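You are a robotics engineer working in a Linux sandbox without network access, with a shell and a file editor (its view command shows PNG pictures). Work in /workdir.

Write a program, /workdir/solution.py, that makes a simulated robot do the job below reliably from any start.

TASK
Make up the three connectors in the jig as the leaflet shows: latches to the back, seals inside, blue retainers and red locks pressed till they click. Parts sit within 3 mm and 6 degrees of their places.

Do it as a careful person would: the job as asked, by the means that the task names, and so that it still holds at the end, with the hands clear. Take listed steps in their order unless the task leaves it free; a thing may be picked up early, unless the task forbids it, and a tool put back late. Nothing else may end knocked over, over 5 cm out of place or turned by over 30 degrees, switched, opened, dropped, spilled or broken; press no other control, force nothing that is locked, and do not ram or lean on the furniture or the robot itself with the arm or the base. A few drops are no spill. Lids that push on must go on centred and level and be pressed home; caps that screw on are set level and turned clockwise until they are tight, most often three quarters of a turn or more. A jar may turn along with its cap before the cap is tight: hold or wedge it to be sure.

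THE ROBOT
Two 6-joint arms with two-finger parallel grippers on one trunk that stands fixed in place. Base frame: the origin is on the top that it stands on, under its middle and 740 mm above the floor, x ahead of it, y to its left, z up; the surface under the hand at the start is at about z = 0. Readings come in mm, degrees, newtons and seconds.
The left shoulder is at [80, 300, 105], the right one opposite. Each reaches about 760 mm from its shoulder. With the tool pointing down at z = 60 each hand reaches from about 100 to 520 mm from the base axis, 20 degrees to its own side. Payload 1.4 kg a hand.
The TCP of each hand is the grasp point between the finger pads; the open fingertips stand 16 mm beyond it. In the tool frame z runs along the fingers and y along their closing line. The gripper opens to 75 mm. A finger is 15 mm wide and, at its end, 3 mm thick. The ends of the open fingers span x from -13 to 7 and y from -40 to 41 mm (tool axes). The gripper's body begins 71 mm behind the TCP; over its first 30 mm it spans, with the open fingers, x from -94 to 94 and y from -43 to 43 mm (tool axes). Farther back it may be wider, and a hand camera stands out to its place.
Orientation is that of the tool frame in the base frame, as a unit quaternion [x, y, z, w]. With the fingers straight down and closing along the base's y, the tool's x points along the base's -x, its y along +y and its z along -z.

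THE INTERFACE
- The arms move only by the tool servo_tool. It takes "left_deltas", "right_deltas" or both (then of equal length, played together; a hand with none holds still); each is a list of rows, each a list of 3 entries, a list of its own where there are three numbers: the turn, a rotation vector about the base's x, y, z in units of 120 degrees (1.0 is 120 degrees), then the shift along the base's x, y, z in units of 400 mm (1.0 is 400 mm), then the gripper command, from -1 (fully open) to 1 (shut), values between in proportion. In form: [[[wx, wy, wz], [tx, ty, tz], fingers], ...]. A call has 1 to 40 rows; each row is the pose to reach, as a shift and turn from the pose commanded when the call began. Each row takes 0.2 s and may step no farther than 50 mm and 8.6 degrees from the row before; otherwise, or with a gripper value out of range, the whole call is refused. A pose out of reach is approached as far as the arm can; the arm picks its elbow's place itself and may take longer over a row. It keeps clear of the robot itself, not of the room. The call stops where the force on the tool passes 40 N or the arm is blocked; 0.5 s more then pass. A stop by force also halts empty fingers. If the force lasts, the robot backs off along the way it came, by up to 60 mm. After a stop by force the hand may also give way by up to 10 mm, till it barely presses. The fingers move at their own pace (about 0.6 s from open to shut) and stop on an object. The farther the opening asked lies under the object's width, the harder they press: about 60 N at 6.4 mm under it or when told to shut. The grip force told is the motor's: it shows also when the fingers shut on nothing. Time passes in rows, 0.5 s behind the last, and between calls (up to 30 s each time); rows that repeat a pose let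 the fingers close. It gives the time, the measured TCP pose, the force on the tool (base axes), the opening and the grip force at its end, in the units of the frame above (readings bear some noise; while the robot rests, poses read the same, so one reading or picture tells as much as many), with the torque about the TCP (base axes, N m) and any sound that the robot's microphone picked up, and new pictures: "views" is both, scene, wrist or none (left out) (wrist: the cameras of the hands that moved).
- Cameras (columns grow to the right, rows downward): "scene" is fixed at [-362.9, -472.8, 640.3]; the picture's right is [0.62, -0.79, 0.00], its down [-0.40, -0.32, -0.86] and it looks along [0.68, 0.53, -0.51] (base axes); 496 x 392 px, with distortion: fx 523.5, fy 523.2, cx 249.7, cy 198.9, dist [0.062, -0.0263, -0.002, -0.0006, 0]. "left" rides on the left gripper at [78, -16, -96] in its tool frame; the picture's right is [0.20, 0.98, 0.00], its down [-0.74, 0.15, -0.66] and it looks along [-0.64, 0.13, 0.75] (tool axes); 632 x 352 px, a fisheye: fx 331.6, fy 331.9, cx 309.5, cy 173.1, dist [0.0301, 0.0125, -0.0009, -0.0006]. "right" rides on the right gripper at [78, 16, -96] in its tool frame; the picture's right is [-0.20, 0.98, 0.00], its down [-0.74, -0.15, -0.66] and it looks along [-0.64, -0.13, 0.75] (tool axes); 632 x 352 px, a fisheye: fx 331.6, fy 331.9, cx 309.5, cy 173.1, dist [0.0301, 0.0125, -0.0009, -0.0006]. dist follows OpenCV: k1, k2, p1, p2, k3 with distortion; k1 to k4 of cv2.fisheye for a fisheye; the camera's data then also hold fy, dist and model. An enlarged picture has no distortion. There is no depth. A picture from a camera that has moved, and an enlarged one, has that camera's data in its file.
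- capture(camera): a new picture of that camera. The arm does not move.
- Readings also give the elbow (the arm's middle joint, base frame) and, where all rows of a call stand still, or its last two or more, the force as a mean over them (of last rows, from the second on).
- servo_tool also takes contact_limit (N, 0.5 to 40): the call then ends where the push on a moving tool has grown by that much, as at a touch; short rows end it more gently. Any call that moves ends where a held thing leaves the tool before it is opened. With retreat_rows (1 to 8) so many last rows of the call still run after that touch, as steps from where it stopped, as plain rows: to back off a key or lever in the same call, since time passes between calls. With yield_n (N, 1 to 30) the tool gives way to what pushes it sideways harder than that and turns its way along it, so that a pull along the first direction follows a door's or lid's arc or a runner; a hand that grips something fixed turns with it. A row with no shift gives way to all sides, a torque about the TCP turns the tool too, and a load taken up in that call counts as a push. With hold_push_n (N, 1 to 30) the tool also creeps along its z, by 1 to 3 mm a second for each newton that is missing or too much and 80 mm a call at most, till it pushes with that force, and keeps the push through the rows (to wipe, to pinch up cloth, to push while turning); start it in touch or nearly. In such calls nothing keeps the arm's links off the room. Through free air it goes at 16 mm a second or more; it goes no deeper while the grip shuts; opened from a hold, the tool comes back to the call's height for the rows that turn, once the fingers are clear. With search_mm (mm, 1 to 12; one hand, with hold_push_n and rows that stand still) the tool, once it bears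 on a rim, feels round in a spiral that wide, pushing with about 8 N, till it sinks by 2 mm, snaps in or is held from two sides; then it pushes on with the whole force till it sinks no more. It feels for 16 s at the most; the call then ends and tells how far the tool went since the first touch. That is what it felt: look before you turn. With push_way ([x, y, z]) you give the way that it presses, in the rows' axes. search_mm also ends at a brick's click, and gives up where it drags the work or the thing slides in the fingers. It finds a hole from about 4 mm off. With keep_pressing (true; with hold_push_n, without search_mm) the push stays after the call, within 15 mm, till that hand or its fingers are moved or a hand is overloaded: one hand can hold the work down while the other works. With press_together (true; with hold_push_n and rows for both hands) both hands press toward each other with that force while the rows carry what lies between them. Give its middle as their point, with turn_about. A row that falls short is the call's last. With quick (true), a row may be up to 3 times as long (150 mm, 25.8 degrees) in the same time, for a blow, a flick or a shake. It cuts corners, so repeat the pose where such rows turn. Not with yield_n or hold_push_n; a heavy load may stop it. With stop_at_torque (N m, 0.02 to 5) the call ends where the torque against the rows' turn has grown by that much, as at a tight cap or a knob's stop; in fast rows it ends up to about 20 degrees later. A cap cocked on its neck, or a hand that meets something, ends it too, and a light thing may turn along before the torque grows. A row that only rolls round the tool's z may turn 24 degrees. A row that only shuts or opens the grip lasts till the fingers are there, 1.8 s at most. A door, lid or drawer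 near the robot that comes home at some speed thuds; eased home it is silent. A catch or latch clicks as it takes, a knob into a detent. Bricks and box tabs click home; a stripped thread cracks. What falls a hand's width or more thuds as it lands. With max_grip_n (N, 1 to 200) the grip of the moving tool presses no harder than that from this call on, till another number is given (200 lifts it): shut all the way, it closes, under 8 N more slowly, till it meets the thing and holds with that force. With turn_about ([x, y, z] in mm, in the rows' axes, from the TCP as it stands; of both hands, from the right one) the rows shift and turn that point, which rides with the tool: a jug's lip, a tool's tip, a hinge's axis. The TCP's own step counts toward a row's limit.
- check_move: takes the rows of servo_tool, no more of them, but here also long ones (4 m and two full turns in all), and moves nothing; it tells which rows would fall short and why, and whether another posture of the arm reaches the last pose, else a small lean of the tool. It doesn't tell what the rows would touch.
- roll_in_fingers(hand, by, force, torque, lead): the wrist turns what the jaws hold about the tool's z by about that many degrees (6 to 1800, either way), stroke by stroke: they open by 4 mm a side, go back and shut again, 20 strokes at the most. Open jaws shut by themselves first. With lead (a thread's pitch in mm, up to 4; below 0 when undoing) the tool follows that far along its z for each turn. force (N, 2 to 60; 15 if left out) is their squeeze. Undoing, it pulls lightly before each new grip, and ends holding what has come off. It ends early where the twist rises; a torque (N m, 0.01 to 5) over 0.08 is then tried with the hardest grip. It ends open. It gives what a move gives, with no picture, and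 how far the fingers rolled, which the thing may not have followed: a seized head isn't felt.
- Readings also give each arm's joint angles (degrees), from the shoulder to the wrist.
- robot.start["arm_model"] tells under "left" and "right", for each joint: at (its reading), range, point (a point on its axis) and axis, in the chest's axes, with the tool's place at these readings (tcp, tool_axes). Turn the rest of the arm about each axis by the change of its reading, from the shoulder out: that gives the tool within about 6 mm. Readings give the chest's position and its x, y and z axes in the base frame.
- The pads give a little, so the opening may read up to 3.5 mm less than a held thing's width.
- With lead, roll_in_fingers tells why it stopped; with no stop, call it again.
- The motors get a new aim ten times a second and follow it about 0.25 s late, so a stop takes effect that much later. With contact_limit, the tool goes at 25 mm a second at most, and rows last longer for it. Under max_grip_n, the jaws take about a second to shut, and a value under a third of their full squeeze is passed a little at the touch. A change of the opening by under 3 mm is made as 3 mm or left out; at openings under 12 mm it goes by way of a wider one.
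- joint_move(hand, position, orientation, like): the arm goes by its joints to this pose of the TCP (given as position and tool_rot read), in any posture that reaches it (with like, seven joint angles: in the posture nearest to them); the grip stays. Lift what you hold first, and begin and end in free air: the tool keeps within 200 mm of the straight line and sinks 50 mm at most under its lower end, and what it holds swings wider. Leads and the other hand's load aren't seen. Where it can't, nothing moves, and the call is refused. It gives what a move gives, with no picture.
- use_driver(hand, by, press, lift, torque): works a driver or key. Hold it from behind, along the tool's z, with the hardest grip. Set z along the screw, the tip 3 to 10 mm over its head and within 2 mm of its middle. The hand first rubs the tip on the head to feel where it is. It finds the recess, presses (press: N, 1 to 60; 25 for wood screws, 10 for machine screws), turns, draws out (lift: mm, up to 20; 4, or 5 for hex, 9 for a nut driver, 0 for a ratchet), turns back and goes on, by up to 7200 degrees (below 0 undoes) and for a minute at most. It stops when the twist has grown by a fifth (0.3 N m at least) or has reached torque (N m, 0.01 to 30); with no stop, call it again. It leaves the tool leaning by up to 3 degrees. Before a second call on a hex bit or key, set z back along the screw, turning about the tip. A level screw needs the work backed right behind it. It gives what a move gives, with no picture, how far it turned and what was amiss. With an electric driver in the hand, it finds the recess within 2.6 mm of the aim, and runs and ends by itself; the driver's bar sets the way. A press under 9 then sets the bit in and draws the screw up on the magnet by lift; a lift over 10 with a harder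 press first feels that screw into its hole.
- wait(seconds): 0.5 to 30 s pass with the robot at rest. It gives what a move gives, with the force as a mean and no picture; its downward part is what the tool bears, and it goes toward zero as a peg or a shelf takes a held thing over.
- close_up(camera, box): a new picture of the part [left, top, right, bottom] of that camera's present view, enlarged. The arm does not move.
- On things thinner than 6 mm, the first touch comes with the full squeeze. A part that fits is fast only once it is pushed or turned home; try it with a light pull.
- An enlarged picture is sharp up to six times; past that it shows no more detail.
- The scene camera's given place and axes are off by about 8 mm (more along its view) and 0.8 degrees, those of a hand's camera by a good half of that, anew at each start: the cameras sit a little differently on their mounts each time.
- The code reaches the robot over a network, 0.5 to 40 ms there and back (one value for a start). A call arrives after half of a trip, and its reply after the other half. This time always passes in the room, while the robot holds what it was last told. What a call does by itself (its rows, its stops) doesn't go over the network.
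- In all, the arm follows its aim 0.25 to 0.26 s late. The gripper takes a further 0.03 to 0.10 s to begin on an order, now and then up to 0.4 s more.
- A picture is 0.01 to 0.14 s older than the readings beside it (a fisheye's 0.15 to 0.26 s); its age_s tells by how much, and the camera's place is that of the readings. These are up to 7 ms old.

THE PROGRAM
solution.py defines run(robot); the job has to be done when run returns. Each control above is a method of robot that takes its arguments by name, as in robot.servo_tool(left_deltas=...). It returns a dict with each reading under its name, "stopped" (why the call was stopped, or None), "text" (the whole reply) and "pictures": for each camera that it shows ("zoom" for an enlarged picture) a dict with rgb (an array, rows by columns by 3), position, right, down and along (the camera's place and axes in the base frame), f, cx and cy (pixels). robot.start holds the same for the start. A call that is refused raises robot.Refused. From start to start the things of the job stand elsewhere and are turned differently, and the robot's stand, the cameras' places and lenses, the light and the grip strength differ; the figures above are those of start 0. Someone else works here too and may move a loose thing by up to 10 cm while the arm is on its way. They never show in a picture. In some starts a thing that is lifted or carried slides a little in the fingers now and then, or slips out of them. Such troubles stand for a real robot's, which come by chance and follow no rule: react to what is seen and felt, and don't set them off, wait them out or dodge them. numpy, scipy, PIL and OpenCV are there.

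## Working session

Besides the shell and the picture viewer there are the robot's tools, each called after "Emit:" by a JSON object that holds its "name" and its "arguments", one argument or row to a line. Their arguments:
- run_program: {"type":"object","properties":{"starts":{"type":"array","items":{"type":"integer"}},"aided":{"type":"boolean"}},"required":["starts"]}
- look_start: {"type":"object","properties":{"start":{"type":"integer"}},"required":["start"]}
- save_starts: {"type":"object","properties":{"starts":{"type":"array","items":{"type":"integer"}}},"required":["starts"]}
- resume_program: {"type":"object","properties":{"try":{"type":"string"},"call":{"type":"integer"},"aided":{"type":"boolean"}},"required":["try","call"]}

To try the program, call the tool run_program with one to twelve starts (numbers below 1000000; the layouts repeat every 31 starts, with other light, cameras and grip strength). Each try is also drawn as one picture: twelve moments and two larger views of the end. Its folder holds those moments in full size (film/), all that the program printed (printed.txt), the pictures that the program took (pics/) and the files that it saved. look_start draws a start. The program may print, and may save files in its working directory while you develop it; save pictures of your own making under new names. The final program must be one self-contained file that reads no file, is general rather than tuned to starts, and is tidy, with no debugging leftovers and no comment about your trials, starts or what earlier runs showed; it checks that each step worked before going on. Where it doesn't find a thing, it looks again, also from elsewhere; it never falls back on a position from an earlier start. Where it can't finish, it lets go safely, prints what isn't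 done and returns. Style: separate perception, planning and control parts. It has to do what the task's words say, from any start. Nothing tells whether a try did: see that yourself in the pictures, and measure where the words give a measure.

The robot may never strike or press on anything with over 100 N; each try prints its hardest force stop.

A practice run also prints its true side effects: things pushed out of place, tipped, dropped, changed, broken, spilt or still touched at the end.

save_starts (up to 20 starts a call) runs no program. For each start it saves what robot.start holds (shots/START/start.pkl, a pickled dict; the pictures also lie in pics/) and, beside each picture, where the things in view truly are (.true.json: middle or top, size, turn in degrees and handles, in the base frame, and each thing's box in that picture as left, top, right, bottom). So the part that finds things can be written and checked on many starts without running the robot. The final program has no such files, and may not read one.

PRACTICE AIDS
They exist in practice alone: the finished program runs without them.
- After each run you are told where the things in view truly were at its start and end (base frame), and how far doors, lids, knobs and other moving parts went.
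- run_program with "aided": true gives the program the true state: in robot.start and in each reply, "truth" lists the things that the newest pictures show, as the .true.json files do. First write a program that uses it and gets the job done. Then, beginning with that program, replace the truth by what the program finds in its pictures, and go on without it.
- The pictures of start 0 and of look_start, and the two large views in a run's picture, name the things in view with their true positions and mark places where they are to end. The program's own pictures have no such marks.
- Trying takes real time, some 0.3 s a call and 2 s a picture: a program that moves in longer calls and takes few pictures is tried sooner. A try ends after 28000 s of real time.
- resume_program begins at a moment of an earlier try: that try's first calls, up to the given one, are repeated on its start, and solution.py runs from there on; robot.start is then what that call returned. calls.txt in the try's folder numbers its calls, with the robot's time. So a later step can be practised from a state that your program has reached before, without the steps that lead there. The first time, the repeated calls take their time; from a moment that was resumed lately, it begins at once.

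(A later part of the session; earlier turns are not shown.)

```bash
cd /workdir/dev && cat p0_head.py p1_shape.py p1b_things.py
```

```text
"""Make up the three connectors in the jig as the leaflet shows.

The file has four parts: geometry (the shapes of the things), perception (finding those shapes in
pictures), planning (kinematics, grasps and clearances) and control (the arms and the job's steps).
Lengths are in mm, angles in degrees; poses are 4 x 4 matrices.
"""
from functools import lru_cache
from itertools import combinations, permutations, product

import cv2
import numpy as np
from scipy.optimize import least_squares
from scipy.spatial import ConvexHull
from scipy.spatial.transform import Rotation

X, Y, Z = np.eye(3)
DOWN = np.diag([-1.0, 1.0, -1.0])           # the hand with its fingers down and its camera toward the robot
FINGERTIP = np.array([7.0, 0.0, 16.0])      # the corner of the fingers' ends that the camera sees
PINCH = np.array([0.0, 0.0, 13.0])          # where small parts are held
WRIST = np.array([-42.0, 0.0, -165.0])


def turn(axis, degrees):
    return Rotation.from_rotvec(np.asarray(axis, float) * degrees, degrees=True).as_matrix()


def rotvec(rot):
    return Rotation.from_matrix(rot).as_rotvec(degrees=True)


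def pose(position=(0, 0, 0), rot=np.eye(3)):
    out = np.eye(4)
    out[:3, :3], out[:3, 3] = rot, position
    return out


def inverse(frame):
    return pose(-frame[:3, :3].T @ frame[:3, 3], frame[:3, :3].T)


def apply(frame, points):
    return np.asarray(points, float) @ frame[:3, :3].T + frame[:3, 3]


def nudged(frame, shift=(0, 0, 0), spin=(0, 0, 0), about=None):
    """The pose turned by a rotation vector about a point (its origin by default), then shifted."""
    about = frame[:3, 3] if about is None else about
    rot = turn(spin, 1.0)
    return pose(rot @ (frame[:3, 3] - about) + about + shift, rot @ frame[:3, :3])


def difference(goal, frame):
    """The shift and the rotation vector that take frame to goal."""
    return goal[:3, 3] - frame[:3, 3], rotvec(goal[:3, :3] @ frame[:3, :3].T)


def length(vector):
    return float(np.linalg.norm(vector))


def unit(vectors):
    return vectors / (np.linalg.norm(vectors, axis=-1, keepdims=True) + 1e-12)


def heading(vector):
    return float(np.degrees(np.arctan2(vector[1], vector[0])))


def wrap(degrees, period=360.0):
    return (degrees + period / 2) % period - period / 2


# ======================================================================================== geometry

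class Shape:
    """A thing's edges, to be matched in pictures, and its convex solids, which hide edges."""

    def __init__(self, colour):
        self.colour = colour
        self.rows, self.solids, self.corners = [], [], []

    def edge(self, a, b, face1, face2, radius=0.0, weight=1.0, outline=True, soft=False):
        self.rows.append(np.r_[a, b, face1, face2, radius, weight, outline, soft or radius > 0.35])

    def solid(self, corners):
        self.corners.append(np.asarray(corners, float))
        self.solids.append(np.unique(ConvexHull(corners).equations.round(5), axis=0))

    def slab(self, low, high):
        self.solid([[x, y, z] for x in (low[0], high[0]) for y in (low[1], high[1]) for z in (low[2], high[2])])

    def box(self, middle, size, radius=0.0, skip=(), solid=True, weight=1.0):
        """A box with rounded edges, less the edges of the faces in skip, given as (axis, sign)."""
        middle, half = np.asarray(middle, float), np.asarray(size, float) / 2
        axes = np.eye(3)
        for i in range(3):
            j, k = (i + 1) % 3, (i + 2) % 3
            for sj in (-1, 1):
                for sk in (-1, 1):
                    if (j, sj) not in skip and (k, sk) not in skip:
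                        centre = middle + sj * (half[j] - radius) * axes[j] + sk * (half[k] - radius) * axes[k]
                        reach = (half[i] - radius) * axes[i]
                        self.edge(centre - reach, centre + reach, sj * axes[j], sk * axes[k], radius, weight)
        if solid:
            self.slab(middle - half + 0.3 * radius, middle + half - 0.3 * radius)

    def loft(self, sections):
        """A convex block through rectangles, each given as (width, depth, height), from the bottom up."""
        signs = np.array([[1, 1], [-1, 1], [-1, -1], [1, -1]])
        rings = np.array([np.c_[signs * (w / 2, d / 2), np.full(4, h)] for w, d, h in sections])
        faces = unit(np.cross(np.roll(rings, -1, axis=1)[:-1] - rings[:-1], rings[1:] - rings[:-1]))
        faces = np.concatenate([np.tile(-Z, (1, 4, 1)), faces, np.tile(Z, (1, 4, 1))])
        for level, ring in enumerate(rings):
            for i in range(4):
                self.edge(ring[i], ring[(i + 1) % 4], faces[level, i], faces[level + 1, i], 0.0, soft=True)
                if level:
                    self.edge(rings[level - 1, i], ring[i], faces[level, i - 1], faces[level, i], 0.0, soft=True)
        self.solid(rings.reshape(-1, 3))

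    def socket(self, y, outer, inner, bottom, floor, top, chamfer, x=0.0, skip=()):
        """A box that is open at the top, with a chamfered mouth."""
        middle = np.array([x, y, 0.0])
        self.box((x, y, (bottom + top) / 2), (*outer, top - bottom), 0.2, skip, solid=False)
        if floor > bottom:
            self.slab((x - outer[0] / 2, y - outer[1] / 2, bottom), (x + outer[0] / 2, y + outer[1] / 2, floor))
        for i, out, side in ((0, X, Y), (0, -X, Y), (1, Y, X), (1, -Y, X)):
            gap, span = inner[i] / 2, inner[1 - i] / 2
            slope = unit(Z - out)
            for offset, height, faces, weight in ((chamfer, top, (Z, slope), 0.5), (0, top - chamfer, (slope, -out), 1.0)):
                centre = middle + out * (gap + offset) + Z * height
                self.edge(centre - side * span, centre + side * span, *faces, weight=weight, outline=False)
            section = ((gap, floor), (gap, top - chamfer), (gap + chamfer, top), (outer[i] / 2, top), (outer[i] / 2, floor))
            self.solid([middle + out * r + Z * h + side * s * outer[1 - i] / 2 for r, h in section for s in (-1, 1)])

    def holes(self, columns, pitch, radius, height):
        """The two rows of dark wire holes on a face that looks up."""
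        angles = np.linspace(0, 2 * np.pi, 9)
        ring = radius * 1.05 * np.c_[np.cos(angles), np.sin(angles), 0 * angles]
        for column in np.arange(columns) - (columns - 1) / 2:
            for row in (-0.5, 0.5):
                points = ring + (column * pitch[0], row * pitch[1], height)
                    self.edge(a, b, Z, Z, weight=0.6, outline=False)

    def finish(self):
        rows = np.array(self.rows).reshape(-1, 16)
        self.a, self.b, self.face1, self.face2 = (rows[:, i:i + 3] for i in (0, 3, 6, 9))
        self.radius, self.weight, self.outline, self.soft = rows[:, 12], rows[:, 13], rows[:, 14] > 0, rows[:, 15] > 0
        most = max(len(planes) for planes in self.solids)
        self.planes = np.array([np.resize(planes, (most, 4)) for planes in self.solids])
        self.points = np.vstack(self.corners)
        self.low, self.high = self.points.min(axis=0), self.points.max(axis=0)
        self.middle = (self.low + self.high) / 2
        self.blocks = np.array([(corners.min(axis=0), corners.max(axis=0)) for corners in self.corners])
        return self

    def hides(self, points, eye, margin=-0.12):
        """Which of the points lie behind a solid, grown by the margin, as seen from the eye."""
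        normals = self.planes[:, :, :3].reshape(-1, 3)
        shape = (len(points), *self.planes.shape[:2])
        height = (points @ normals.T + self.planes[:, :, 3].ravel() - margin).reshape(shape)
        rate = ((eye - points) @ normals.T).reshape(shape)
        cut = -height / np.where(np.abs(rate) < 1e-9, 1e-9, rate)
        enter = np.where(rate <= -1e-9, cut, 0.0).max(axis=2)
        leave = np.where(rate > -1e-9, cut, 1.0).min(axis=2)
        return (np.maximum(enter, 0) < np.minimum(leave, 1)).any(axis=1)

    def on_edges(self, index, share, eye):
        """Points on edges, their outward normals, and whether the edge shows and is a contour."""
        points = self.a[index] + (self.b - self.a)[index] * share[:, None]
        tangent, sight = unit(self.b - self.a)[index], unit(eye - points)
        face1, face2 = self.face1[index], self.face2[index]
        lit1, lit2 = (face1 * sight).sum(axis=1), (face2 * sight).sum(axis=1)
        contour = (lit1 > 0) != (lit2 > 0)
        across = unit(np.cross(tangent, sight))
        across *= np.sign((across * (face1 + face2)).sum(axis=1, keepdims=True) + 1e-9)
        normal = np.where(contour[:, None], across, unit(face1 + face2))
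        shows = np.maximum(lit1, lit2) > 0.05
        return points + normal * self.radius[index, None], tangent, across, shows, contour

    def samples(self, spacing):
        counts = np.maximum(1, np.round(np.linalg.norm(self.b - self.a, axis=1) / spacing)).astype(int)
        return np.repeat(np.arange(len(counts)), counts), np.concatenate([(np.arange(n) + 0.5) / n for n in counts])


SIZES = ("small", "medium", "large")
NESTS = (-75.0, 0.0, 85.0)
PLATE_TOP, NEST_RIM = 12.0, 13.0
HOUSING_FLOOR, HOUSING_RIM, LATCH_Y = 20.0, 36.0, 18.0
PLUG, TONGUE = 5.5, 12.9


def hole_pattern(size):
    return 2 + 2 * size, ((14 + 10 * size) / (2 + 2 * size), 6.6)


def housing_shape(size):
    """The origin is under the foot; x runs along the housing and y toward its latch."""
    shape, wide, slot = Shape("white"), 26.0 + 10 * size, 8.8 + 2.2 * size
    shape.loft([(wide - 5.4, 14.2, 0), (wide - 3.6, 16, 0.9), (wide - 3.6, 16, 12.5)])
    shape.socket(0, (wide, 22), (wide - 6, 16), 12.5, HOUSING_FLOOR, HOUSING_RIM, 1.0)
    shape.socket(LATCH_Y, (slot + 6.4, 14), (slot, 4), 12.5, HOUSING_FLOOR, HOUSING_RIM, 1.0, skip=((1, -1),))
    shape.holes(*hole_pattern(size), 1.8, HOUSING_FLOOR + 0.1)
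    return shape.finish()


def seal_shape(size):
    shape, wide = Shape("orange"), 19.3 + 10 * size
    shape.loft([(wide - 2.2, 13, 0), (wide, 15.2, 1), (wide, 15.2, 9), (wide - 2, 13.2, 10.1)])
    shape.holes(*hole_pattern(size), 1.13, 10.1)
    return shape.finish()


def retainer_shape(size):
    shape, wide = Shape("blue"), 26.0 + 10 * size
    shape.box((0, 0, PLUG + 4.5), (wide, 22, 9), 1.5)
    shape.loft([(wide - 8.4, 13.6, 0), (wide - 6.8, 15.2, 0.8), (wide - 6.8, 15.2, PLUG)])
    shape.holes(*hole_pattern(size), 1.8, PLUG + 9)
    return shape.finish()


def lock_shape(size):
    """The origin is at the end of the tongue; z runs toward the head."""
    shape, tongue = Shape("red"), 8.2 + 2.2 * size
    shape.box((0, 0, TONGUE + 7.55), (tongue + 6, 9.1, 15.1), 1.3)
    shape.box((0, 0, TONGUE / 2), (tongue, 3.5, TONGUE), 0.7, skip=((2, 1),))
    return shape.finish()


def jig_shape():
    """The origin is on the plate in the middle nest; x runs toward the large nest and y to the back."""
    shape = Shape("slate")
    for size, x in enumerate(NESTS):
        shape.socket(0, (34.7 + 10 * size, 34.6), (22.85 + 10 * size, 16.85), 0, 0, NEST_RIM, 1.0, x=x)
        shape.slab((x - 5, -17.3, NEST_RIM), (x + 5, -12.3, NEST_RIM + 4))
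    first = len(shape.rows)
    shape.box((4.75, -5.3, -PLATE_TOP / 2), (259.5, 79.2, PLATE_TOP), 0.3, skip=((2, -1),), weight=0.5)
    for row in shape.rows[first:]:
        row[14] = False
    shape.slab((-148, -12, -PLATE_TOP), (158, 12, -3))
    shape.slab((21, 68, -PLATE_TOP), (168, 100, 3 - PLATE_TOP))
    for x in (45, 95, 145):
        shape.slab((x - 11, 77, -PLATE_TOP), (x + 11, 91, 14 - PLATE_TOP))
    shape.finish().middle = np.array([5.0, 0.0, 5.0])
    return shape


def leaflet_shape():
    """A board that leans back. The origin is under the middle of its lower edge; z runs up its face."""
    shape = Shape("white")
    for x, z in product(np.arange(-210, 210, 70), np.arange(0, 306, 51)):
        shape.slab((x, 0, z), (x + 70, 6, z + 51))
    return shape.finish()


def fingers_shape(opening):
    """Both fingers in the hand's frame, with the edges of their ends."""
    shape = Shape("dark")
    sections = ((15.2, -4.5, 2.5), (2, -16.5, 4.9), (-11, -25, 7.1), (-36, -42, 18.5), (-62, -80, 29.0))
    for side in (-1, 1):
        def at(x, y, z):
            return np.array([x, side * (opening / 2 + y), z])
        for pair in zip(sections, sections[1:]):
            shape.solid([at(x, y, z) for z, far, thick in pair for x in (far, 6.9) for y in (0.1, thick)])
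        shape.edge(at(7, 2.85, 14.6), at(7, 7.3, -11), X, side * Y)
        shape.edge(at(7, 2.2, 15.8), at(7, 1.3, 15.9), X, Z, weight=10.0)
        shape.edge(at(-6.3, 0, 14), at(-16.5, 0, 2), -side * Y, unit(Z * 0.85 - X), weight=0.3)
    return shape.finish()


SHAPES = {kind: [build(size) for size in range(3)] for kind, build in
          (("housing", housing_shape), ("seal", seal_shape), ("retainer", retainer_shape), ("lock", lock_shape))}
JIG, LEAFLET = jig_shape(), leaflet_shape()
LEAFLET_LEAN = 30.0
ROBOT_STAND = np.array([[(-55, -55, 0), (55, 55, 95)], [(-200, -30, 0), (25, 30, 600)]], float)
ARM_FOOT = np.array([[(-42, -42, 0), (55, 42, 140)], [(-40, -100, 0), (40, 100, 12)]], float)
LIFT = 42.0     # how high over a part the hand comes to look at it


def shape_of(part):
    return SHAPES[part[0]][part[1]]


def name_of(part):
    return f"{SIZES[part[1]]} {part[0]}"


def seat_in_receiver(part):
    """Where a part belongs in the jig's frame (a housing) or in its housing's frame."""
    return pose({"housing": (NESTS[part[1]], 0, 0.5), "seal": (0, 0, HOUSING_FLOOR), "retainer": (0, 0, HOUSING_RIM - PLUG),
                 "lock": (0, LATCH_Y, HOUSING_RIM - TONGUE)}[part[0]])
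```

```bash
cd /workdir/dev && cat p3_vision.py p4_find.py p2_kin.py
```

```text
# ====================================================================================== perception

class View:
    """A picture with its camera. The frame is the camera's pose: x right, y down, z along."""

    def __init__(self, picture, frame=None, gains=1.0):
        self.rgb = np.minimum(picture["rgb"] * gains, 255).astype(np.float32)
        axes = np.array([picture["right"], picture["down"], picture["along"]], float).T
        self.frame = pose(picture["position"], Rotation.from_matrix(axes).as_matrix()) if frame is None else frame
        self.focal = np.array([picture["f"], picture.get("fy", picture["f"])])
        self.centre = np.array([picture["cx"], picture["cy"]])
        self.model, self.dist = picture.get("model"), np.array(picture.get("dist", ()), float)
        self.size = np.array(self.rgb.shape[1::-1])
        self.smooth = cv2.GaussianBlur(self.rgb, (0, 0), 0.9)
        self.blockers, self.cache = [], {}

    @property
    def eye(self):
        return self.frame[:3, 3]

    def project(self, points):
        local = apply(inverse(self.frame), np.atleast_2d(points))
        flat = local[:, :2] / np.maximum(local[:, 2:], 1e-3)
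        k = self.dist
        if self.model == "fisheye":
            angle = np.arctan2(np.linalg.norm(local[:, :2], axis=1), local[:, 2]).clip(0, 1.6)[:, None]
            flat = unit(local[:, :2]) * angle * (1 + sum(k[i] * angle ** (2 * i + 2) for i in range(4)))
        elif self.model:
            x, y = flat.T
            r2 = np.minimum(x * x + y * y, 1.5)
            gain = 1 + k[0] * r2 + k[1] * r2 ** 2 + k[4] * r2 ** 3
            flat = np.c_[x * gain + 2 * k[2] * x * y + k[3] * (r2 + 2 * x * x),
                         y * gain + 2 * k[3] * x * y + k[2] * (r2 + 2 * y * y)]
        return flat * self.focal + self.centre

    def rays(self, pixels):
        flat = (np.atleast_2d(pixels).astype(float) - self.centre) / self.focal
        if self.model:
            undo = cv2.fisheye.undistortPoints if self.model == "fisheye" else cv2.undistortPoints
            flat = undo(flat[:, None], np.eye(3), self.dist)[:, 0]
        return unit(np.c_[flat, np.ones(len(flat))]) @ self.frame[:3, :3].T

    def on_level(self, pixels, height):
        rays = self.rays(pixels)
        return self.eye + rays * ((height - self.eye[2]) / np.minimum(rays[:, 2:], -1e-3))

    def holds(self, pixels, border=0):
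        return ((pixels >= border) & (pixels <= self.size - 1 - border)).all(axis=-1)

    def scale(self, point):
        """Pixels to the millimetre at a point."""
        pixels = self.project([point, point + self.frame[:3, 0], point + self.frame[:3, 1]])
        return float(np.linalg.norm(pixels[1:] - pixels[0], axis=1).mean())

    def blocked(self, points):
        hidden = np.zeros(len(points), bool)
        for shape, frame, margin in self.blockers:
            back = inverse(frame)
            hidden |= shape.hides(apply(back, points), apply(back, self.eye), margin)
        return hidden

    def covered(self, grow):
        """The pixels that show the blockers, and so many more around them."""
        mask = sum(silhouette(self, shape, frame) for shape, frame, _ in self.blockers)
        return cv2.dilate(mask, np.ones((2 * grow + 1,) * 2, np.uint8)) > 0

    def tint(self, colour):
        """How much each pixel looks like the colour, from 0 to 1."""
        if colour not in self.cache:
            self.cache[colour] = likeness(self.smooth, colour)
        return self.cache[colour]


def ramp(value, zero, one):
    return np.clip((value - zero) / (one - zero), 0, 1)


def likeness(rgb, colour):
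    red, green, blue = np.moveaxis(np.log(rgb + 6), -1, 0)
    warm, cool, light = red - green, blue - green, rgb.max(axis=-1)
    if colour == "orange":
        share = ramp(warm, 0.15, 0.35) * ramp(cool, -0.2, -0.4)
    elif colour == "red":
        share = ramp(warm, 0.25, 0.5) * ramp(cool, -0.4, -0.2)
    elif colour == "blue":
        share = ramp(cool, 0.12, 0.28) * ramp(cool - warm, 0.45, 0.8)
    elif colour == "slate":
        share = ramp(cool, -0.06, 0.06) * ramp(cool - warm, 0.1, 0.3)
    elif colour == "green":
        share = ramp(warm, -0.08, -0.16) * ramp(cool, 0.03, -0.04)
    elif colour == "white":
        share = ramp(warm, -0.16, -0.06) * ramp(warm, 0.35, 0.22) * ramp(cool, -0.5, -0.35) * ramp(light, 55, 90)
    else:
        share = ramp(np.abs(warm), 0.2, 0.1) * ramp(light, 110, 80)
    return share.astype(np.float32)


def sample(image, pixels):
    flat = pixels.astype(np.float32).reshape(len(pixels), -1, 2)
    values = cv2.remap(image, flat, None, cv2.INTER_LINEAR, borderMode=cv2.BORDER_REPLICATE)
    return values.reshape(pixels.shape[:-1] + image.shape[2:])


class Outline:
    """Points on the edges of a shape that a view should show, with their normals in the picture."""

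    def __init__(self, view, shape, frame, step=9.0):
        eye = apply(inverse(frame), view.eye)
        spacing = step / view.scale(view.eye + view.rays(view.size / 2)[0] * length(eye - shape.middle))
        index, share = shape.samples(max(spacing, 0.5))
        local, tangent, across, shows, contour = shape.on_edges(index, share, eye)
        points = apply(frame, local)
        pixels = view.project(points)
        along = view.project(apply(frame, local + 0.1 * tangent)) - pixels
        keep = shows & view.holds(pixels, 3) & (np.linalg.norm(along, axis=1) > 0.025 * step / spacing)
        keep[keep] = ~shape.hides(local[keep], eye) & ~view.blocked(points[keep])
        self.index, self.share, self.local, self.pixels = index[keep], share[keep], local[keep], pixels[keep]
        self.along = unit(along[keep])
        normal = self.along[:, ::-1] * (1, -1)
        outward = view.project(apply(frame, self.local + 0.1 * across[keep])) - self.pixels
        self.normal = normal * np.sign((normal * outward).sum(axis=1, keepdims=True) + 1e-12)
        beyond = self.local + 0.4 * across[keep]
        beyond += unit(beyond - eye) * 2 * length(shape.high - shape.low)
        self.rim = (contour & shape.outline[index])[keep] & ~shape.hides(beyond, eye, 0.0)
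        soft = ~contour[keep] & shape.soft[self.index]
        self.weight = shape.weight[self.index] * np.where(self.rim, 1.0, np.where(soft, 0.08, 0.6))

    def __len__(self):
        return len(self.index)


def edge_candidates(view, outline, colour, reach):
    """Along each normal: where the picture has edges (offsets in pixels) and how fit each one is."""
    steps = np.arange(-reach - 4, reach + 5, dtype=float)
    line = outline.pixels[:, None] + outline.normal[:, None] * steps[None, :, None]
    profile = sum(sample(view.smooth, line + outline.along[:, None] * s) for s in (-2, 0, 2)) / 3
    slope = (profile[:, 2:] - profile[:, :-2]) / 2
    grey = slope.mean(axis=2, keepdims=True)
    strength = np.sqrt(grey[..., 0] ** 2 + 2 * ((slope - grey) ** 2).sum(axis=2))
    before, peak, after = strength[:, 2:-4], strength[:, 3:-3], strength[:, 4:-2]
    offsets = steps[4:-4] + np.clip((after - before) / (2 * (2 * peak - before - after) + 1e-6), -0.5, 0.5)
    contrast = peak / (profile[:, 4:-4].mean(axis=2) + 40)
    fitness = ((peak >= before) & (peak > after)) * ramp(contrast, 0.008, 0.05)
    like = likeness(profile, colour)
    inside, outside = like[:, 1:-7], like[:, 7:-1]
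    rim = 0.1 + 0.9 * inside * (1 - 0.6 * outside)
    return offsets, fitness * np.where(outline.rim[:, None], rim, 1.0)


class Fit:
    """A shape's pose as found in pictures; score is the share of its edges that were found."""

    def __init__(self, shape, frame, score=0.0, support=0.0):
        self.shape, self.frame, self.score, self.support = shape, frame, score, support


def refine(views, shape, start, reach=(14, 6, 3), slack=(10.0, 6.0), prior=None):
    """Move a shape till its edges lie on those of the pictures; slack is the prior's (mm, degrees)."""
    prior = start if prior is None else prior
    stiffness = 1 / np.concatenate([np.broadcast_to(s, 3) for s in slack]) ** 2
    frame, score, support = start, 0.0, 0.0
    for span in reach:
        sets = []
        for view in views:
            outline = Outline(view, shape, frame)
            if len(outline) > 5:
                sets.append((view, outline, *edge_candidates(view, outline, shape.colour, span)))
        if not sets:
            return Fit(shape, frame)
        for sigma in np.geomspace(span / 2, max(span / 6, 0.7), 5):
            pivot = apply(frame, shape.middle)
            error = np.r_[pivot - apply(prior, shape.middle), difference(frame, prior)[1]]
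            normal, pull = np.diag(stiffness), -stiffness * error
            found = support = 0.0
            for view, outline, offsets, fitness in sets:
                points = apply(frame, outline.local)
                pixels = view.project(points)
                gaps = offsets - ((pixels - outline.pixels) * outline.normal).sum(axis=1)[:, None]
                odds = fitness * np.exp(-0.5 * (gaps / sigma) ** 2)
                total = odds.sum(axis=1)
                gap = (odds * gaps).sum(axis=1) / (total + 1e-9)
                trust = 0.15 * outline.weight * total / (total + 0.15) / sigma ** 2
                rate = np.stack([((view.project(points + 0.1 * axis) - pixels) * outline.normal).sum(axis=1)
                                 for axis in np.eye(3)], axis=1) / 0.1
                jacobian = np.c_[rate, np.radians(np.cross(points - pivot, rate))]
                normal += jacobian.T @ (jacobian * trust[:, None])
                pull += jacobian.T @ (trust * gap)
                near = (fitness * np.exp(-0.5 * (gaps / 1.5) ** 2)).max(axis=1)
                found += (outline.weight * ramp(near, 0.05, 0.3)).sum()
                support += outline.weight.sum()
            step = np.linalg.solve(normal, pull)
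            frame, score = nudged(frame, step[:3], step[3:], pivot), found / support
    return Fit(shape, frame, score, support)


def silhouette(view, shape, frame, shrink=1):
    mask = np.zeros(tuple(view.size[::-1] // shrink), np.uint8)
    for corners in shape.corners:
        pixels = (view.project(apply(frame, corners)).clip(-4000, 4000) + 0.5) / shrink - 0.5
        cv2.fillConvexPoly(mask, cv2.convexHull(np.round(pixels * 8).astype(np.int32)), 1, shift=3)
    return mask


def edge_maps(view, shrink):
    """Edge strength of the reduced picture across each of eight directions."""
    if shrink not in view.cache:
        small = cv2.resize(view.smooth, tuple(view.size // shrink), interpolation=cv2.INTER_AREA)
        small = np.log(small + 25)
        small = 2.0 * small - 1.4 * small.mean(axis=2, keepdims=True)
        dx, dy = (cv2.Sobel(small, cv2.CV_32F, *order, scale=1 / 8) for order in ((1, 0), (0, 1)))
        full = np.sqrt((dx ** 2 + dy ** 2).sum(axis=2)) + 1e-6
        maps = []
        for angle in np.arange(8) * np.pi / 8:
            part = np.linalg.norm(dx * np.cos(angle) + dy * np.sin(angle), axis=2)
            strength = (ramp(full, 0.01, 0.08) * (part / full) ** 6).astype(np.float32)
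            maps.append(cv2.GaussianBlur(strength, (0, 0), 0.9))
        view.cache[shrink] = maps
    return view.cache[shrink]


def sweep(view, shape, guess, radius):
    """Slide a shape across the picture, by up to radius mm, to where edges and colour fit best."""
    middle = apply(guess, shape.middle)
    scale = view.scale(middle)
    shrink = int(np.clip(round(scale * 0.7), 1, 6))
    blockers, view.blockers = view.blockers, []
    outline = Outline(view, shape, guess, 2.5 * shrink)
    view.blockers = blockers
    if len(outline) < 10:
        return Fit(shape, guess)
    reach = int(radius * scale / shrink) + 1
    pad = reach + 4
    key = (shape.colour, shrink, pad)
    if key not in view.cache:
        tint = cv2.resize(view.tint(shape.colour), tuple(view.size // shrink), interpolation=cv2.INTER_AREA)
        view.cache[key] = [np.pad(m, pad) for m in edge_maps(view, shrink) + [tint]]
    maps = view.cache[key]

    def window(image, pixel):
        column, row = np.round(pixel).astype(int) + pad
        return image[row - reach:row + reach + 1, column - reach:column + reach + 1]

    total = np.zeros((2 * reach + 1,) * 2, np.float32)
    bins = np.round(np.arctan2(outline.normal[:, 1], outline.normal[:, 0]) * 8 / np.pi).astype(int) % 8
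    for pixel, normal, direction, weight, rim in zip((outline.pixels + 0.5) / shrink - 0.5, outline.normal, bins,
                                                     outline.weight, outline.rim):
        total += weight * window(maps[direction], pixel)
        if rim:
            total += weight * 0.5 * (window(maps[8], pixel - 2 * normal) - 0.7 * window(maps[8], pixel + 2 * normal))
    row, column = np.unravel_index(total.argmax(), total.shape)
    ray = view.rays(view.project(middle) + np.array([column - reach, row - reach]) * shrink)[0]
    shift = view.eye + ray * length(middle - view.eye) - middle
    return Fit(shape, nudged(guess, shift), float(total.max() / (outline.weight.sum() + 5)))


def best(fits, count=1):
    return sorted(fits, key=lambda fit: -fit.score)[:count]


def find_fingers(view, opening):
    """Where the fingers truly are, in a view whose frame is the camera's given place on the hand."""
    shape = fingers_shape(opening)
    shape.middle = FINGERTIP
    rough = [sweep(view, shape, pose(unit(FINGERTIP - view.eye) * depth), 12) for depth in range(-21, 22, 3)]
    return best(refine([view], shape, fit.frame, (10, 6, 3, 3), (15, 0.6), np.eye(4)) for fit in best(rough, 3))[0]


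def colour_gains(view, fingers):
    """The gains that give the fingers their known grey, and so take out a camera's colour cast."""
    inside = cv2.erode(silhouette(view, fingers.shape, fingers.frame), np.ones((9, 9), np.uint8)) > 0
    gains = np.exp((0.0, 0.0, -0.07) - np.median(np.log(view.smooth + 6)[inside] - np.log(view.smooth[inside][:, 1:2] + 6), axis=0))
    return gains / gains.min()


def blobs(view, colour, height, areas, hidden=None):
    """The places, on a level, of the patches of a colour whose area (square mm) is in a range."""
    mask = view.tint(colour) > 0.5
    if hidden is not None:
        mask &= ~hidden
    count, _, stats, centres = cv2.connectedComponentsWithStats(mask.astype(np.uint8))
    places = []
    for label in range(1, count):
        if stats[label, cv2.CC_STAT_AREA] >= 12 and view.rays(centres[label])[0, 2] < -0.25:
            place = view.on_level(centres[label], height)[0]
            if areas[0] < stats[label, cv2.CC_STAT_AREA] / view.scale(place) ** 2 < areas[1]:
                places.append(place)
    return places


def find_jig(view):
    """The jig in a wide view, from pairs of patches that lie as far apart as two of its nests."""
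    rough = []
    for a, b in permutations(blobs(view, "slate", PLATE_TOP + NEST_RIM, (400, 3500))[:12], 2):
        for first, second in combinations(NESTS, 2):
            stretch = (second - first) / length(b - a)
            if abs(stretch - 1) < 0.2:
                rot = turn(Z, heading(b - a))
                origin = view.eye + (a - view.eye) * stretch - rot @ (first, 0, NEST_RIM - 3)
                rough.append(sweep(view, JIG, pose(origin, rot), 10))
    fits = [refine([view], JIG, fit.frame, (12, 8, 5, 3, 3), (30, 6)) for fit in best(rough, 4)]
    return best(fits + [Fit(JIG, np.eye(4))])[0]


def track(view, shape, guess, radius, slack, depths=(0,), yaws=(0,)):
    """Find a shape near a guessed pose. Depths and yaws are further guesses to start from."""
    middle = apply(guess, shape.middle)
    rough = [sweep(view, shape, nudged(guess, unit(middle - view.eye) * depth, Z * yaw, middle), radius)
             for depth in depths for yaw in yaws]
    starts = [fit.frame for fit in best(rough, 3)] + [guess]
    return best(refine([view], shape, start, (12, 6, 3, 3), slack, guess) for start in starts)[0]


def table_map(views, points):
    """For each point on the table: 1 if a view shows bare table there, -1 if all show else, 0 if none sees it."""
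    bare, seen = np.zeros(points.shape[:2], bool), np.zeros(points.shape[:2], bool)
    for view in views:
        pixels = view.project(points.reshape(-1, 3)).reshape(*points.shape[:2], 2)
        shown = view.holds(pixels) & (sample(view.covered(4).astype(np.float32), pixels) == 0) & (pixels[..., 1] < 0.84 * view.size[1])
        bare |= shown & (sample(view.tint("green"), pixels) > 0.5)
        seen |= shown
    return (2.0 * bare - seen).astype(np.float32)


def find_leaflet(views, jig, cell=3.0):
    """The leaflet behind the jig: a straight edge of its width, with bare table before and beside it."""
    template = np.zeros((int(90 / cell), int(450 / cell)), np.float32)
    front, side = int(12 / cell), int(15 / cell)
    template[:front] = 1.0
    template[front:3 * front, :side] = template[front:3 * front, -side:] = 4.0
    template[front:, side:-side] = -0.4
    template[front:2 * front, side:-side] = -1.0
    xs, ys = np.meshgrid(np.arange(-450, 450, cell), np.arange(40, 480, cell))
    grid = np.stack([xs, ys, 0 * xs], axis=-1)
    level = pose((*jig[:2, 3], 0), jig[:3, :3])
    wide = np.stack(np.meshgrid(np.arange(-660, 660, cell), np.arange(-660, 660, cell), [0.0]), axis=-1)[:, :, 0]
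    chart, fits = table_map(views, apply(level, wide)), []
    for yaw in np.arange(-45, 45.1, 1.0):
        turned = sample(chart, (grid @ turn(Z, yaw).T + 660)[..., :2] / cell)
        scores = cv2.matchTemplate(turned, template, cv2.TM_CCORR) / np.abs(template).sum()
        row, column = np.unravel_index(scores.argmax(), scores.shape)
        foot = grid[row + front, column + template.shape[1] // 2]
        fits.append(Fit(LEAFLET, level @ pose(rot=turn(Z, yaw)) @ pose(foot, turn(X, -LEAFLET_LEAN)), scores.max()))
    return best(fits)[0]


def resting(shape, rot, place):
    """The pose of a shape that touches the table, turned so, with its middle over a place."""
    frame = pose(rot=rot)
    return pose((*(place - apply(frame, shape.middle))[:2], -apply(frame, shape.points)[:, 2].min()), rot)


def identify(view, kind, place, radius, sizes=range(3), leaning=False):
    """The part of a kind that lies about a place: on its usual face, or else in any attitude."""
    usual = turn(X, 90 if kind == "lock" else 0)
    attitudes = [usual]
    if leaning:
        attitudes = [turn(turn(Z, way) @ X, tilt) @ usual for tilt in (15, 35) for way in range(0, 360, 45)]
        attitudes += [turn(axis, angle) @ usual for axis, angle in ((X, 0), (X, 90), (X, -90), (X, 180), (Y, 90), (Y, -90))]
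    rough = [sweep(view, SHAPES[kind][size], resting(SHAPES[kind][size], turn(Z, yaw) @ rot, place), radius)
             for size in sizes for rot in attitudes
             for yaw in range(0, 360 if kind in ("housing", "lock") else 180, 15 if leaning else 10)]
    fits = []
    for size in sizes:
        for fit in best((fit for fit in rough if fit.shape is SHAPES[kind][size]), 8 if leaning else 3):
            middle = apply(fit.frame, fit.shape.middle)
            prior = resting(fit.shape, fit.frame[:3, :3], middle)
            slack = ((10, 10, 5), 10) if leaning else ((10, 10, 1.5), (1, 1, 10))
            fits.append(refine([view], fit.shape, fit.frame, (10, 6, 4, 3), slack, prior))
    return best(fits)[0]


def convincing(fit):
    return fit.score > (0.72 if fit.shape.colour == "white" else 0.85) and fit.support > 25


def bare_spots(views, jig, cell=5.0):
    """Places about the jig where the views show nothing but table within 40 mm."""
    xs, ys = np.meshgrid(np.arange(-400, 400, cell), np.arange(-250, 150, cell))
    grid = apply(pose((*jig[:2, 3], 0), jig[:3, :3]), np.stack([xs, ys, 0 * xs], axis=-1))
    bare = cv2.distanceTransform(np.pad(table_map(views, grid) > 0, 1).astype(np.uint8), cv2.DIST_L2, 5)[1:-1, 1:-1]
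    return list(grid[::6, ::6][bare[::6, ::6] * cell > 40])


# ======================================================================================== planning

class Chain:
    """The six turning joints of one arm."""
    JOINTS = [0, 1, 3, 4, 5, 6]

    def __init__(self, start, hand):
        model = start["arm_model"][hand]
        chest = pose(start["chest position"], np.array(start["chest axes"]).T)
        self.home = np.array(model["at"])[self.JOINTS]
        self.limits = np.array(model["range"])[self.JOINTS]
        self.points = apply(chest, np.array(model["point"])[self.JOINTS])
        self.axes = unit(np.array(model["axis"])[self.JOINTS] @ chest[:3, :3].T)
        self.tool = chest @ pose(model["tcp"], Rotation.from_matrix(np.array(model["tool_axes"]).T).as_matrix())
        self.mirror = -np.sign(self.axes[0, 2])
        self.cross = np.cross(np.eye(3)[None], self.axes[:, None])

    def links(self, joints):
        """How each link has moved from its place at the start."""
        angles = np.radians(joints - self.home)[:, None, None]
        rots = np.eye(3) + np.sin(angles) * self.cross + (1 - np.cos(angles)) * self.cross @ self.cross
        frames, frame = [], np.eye(4)
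        for rot, point in zip(rots, self.points):
            frame = frame @ pose(point - rot @ point, rot)
            frames.append(frame)
        return np.array(frames)

    def forward(self, joints):
        return self.links(joints)[-1] @ self.tool

    def jacobian(self, joints):
        """The tool's pose, and its shift and turn for a degree of each joint."""
        links = self.links(joints)
        tool = links[-1] @ self.tool
        axes = np.einsum("jab,jb->ja", links[:, :3, :3], self.axes)
        points = np.einsum("jab,jb->ja", links[:, :3, :3], self.points) + links[:, :3, 3]
        return tool, np.c_[np.radians(np.cross(axes, tool[:3, 3] - points)), axes].T

    def solve(self, goal, seed):
        """The joints near the seed that reach the goal, or None."""
        joints, gain = np.array(seed, float), np.array([1, 1, 1, 4, 4, 4.0])
        for _ in range(30):
            tool, jacobian = self.jacobian(joints)
            error = np.concatenate(difference(goal, tool)) * gain
            if length(error) < 0.01:
                return joints
            jacobian = jacobian * gain[:, None]
            step = np.linalg.solve(jacobian.T @ jacobian + 0.02 * np.eye(6), jacobian.T @ error)
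            joints += step * min(1.0, 25 / np.abs(step).max())
        return None
```

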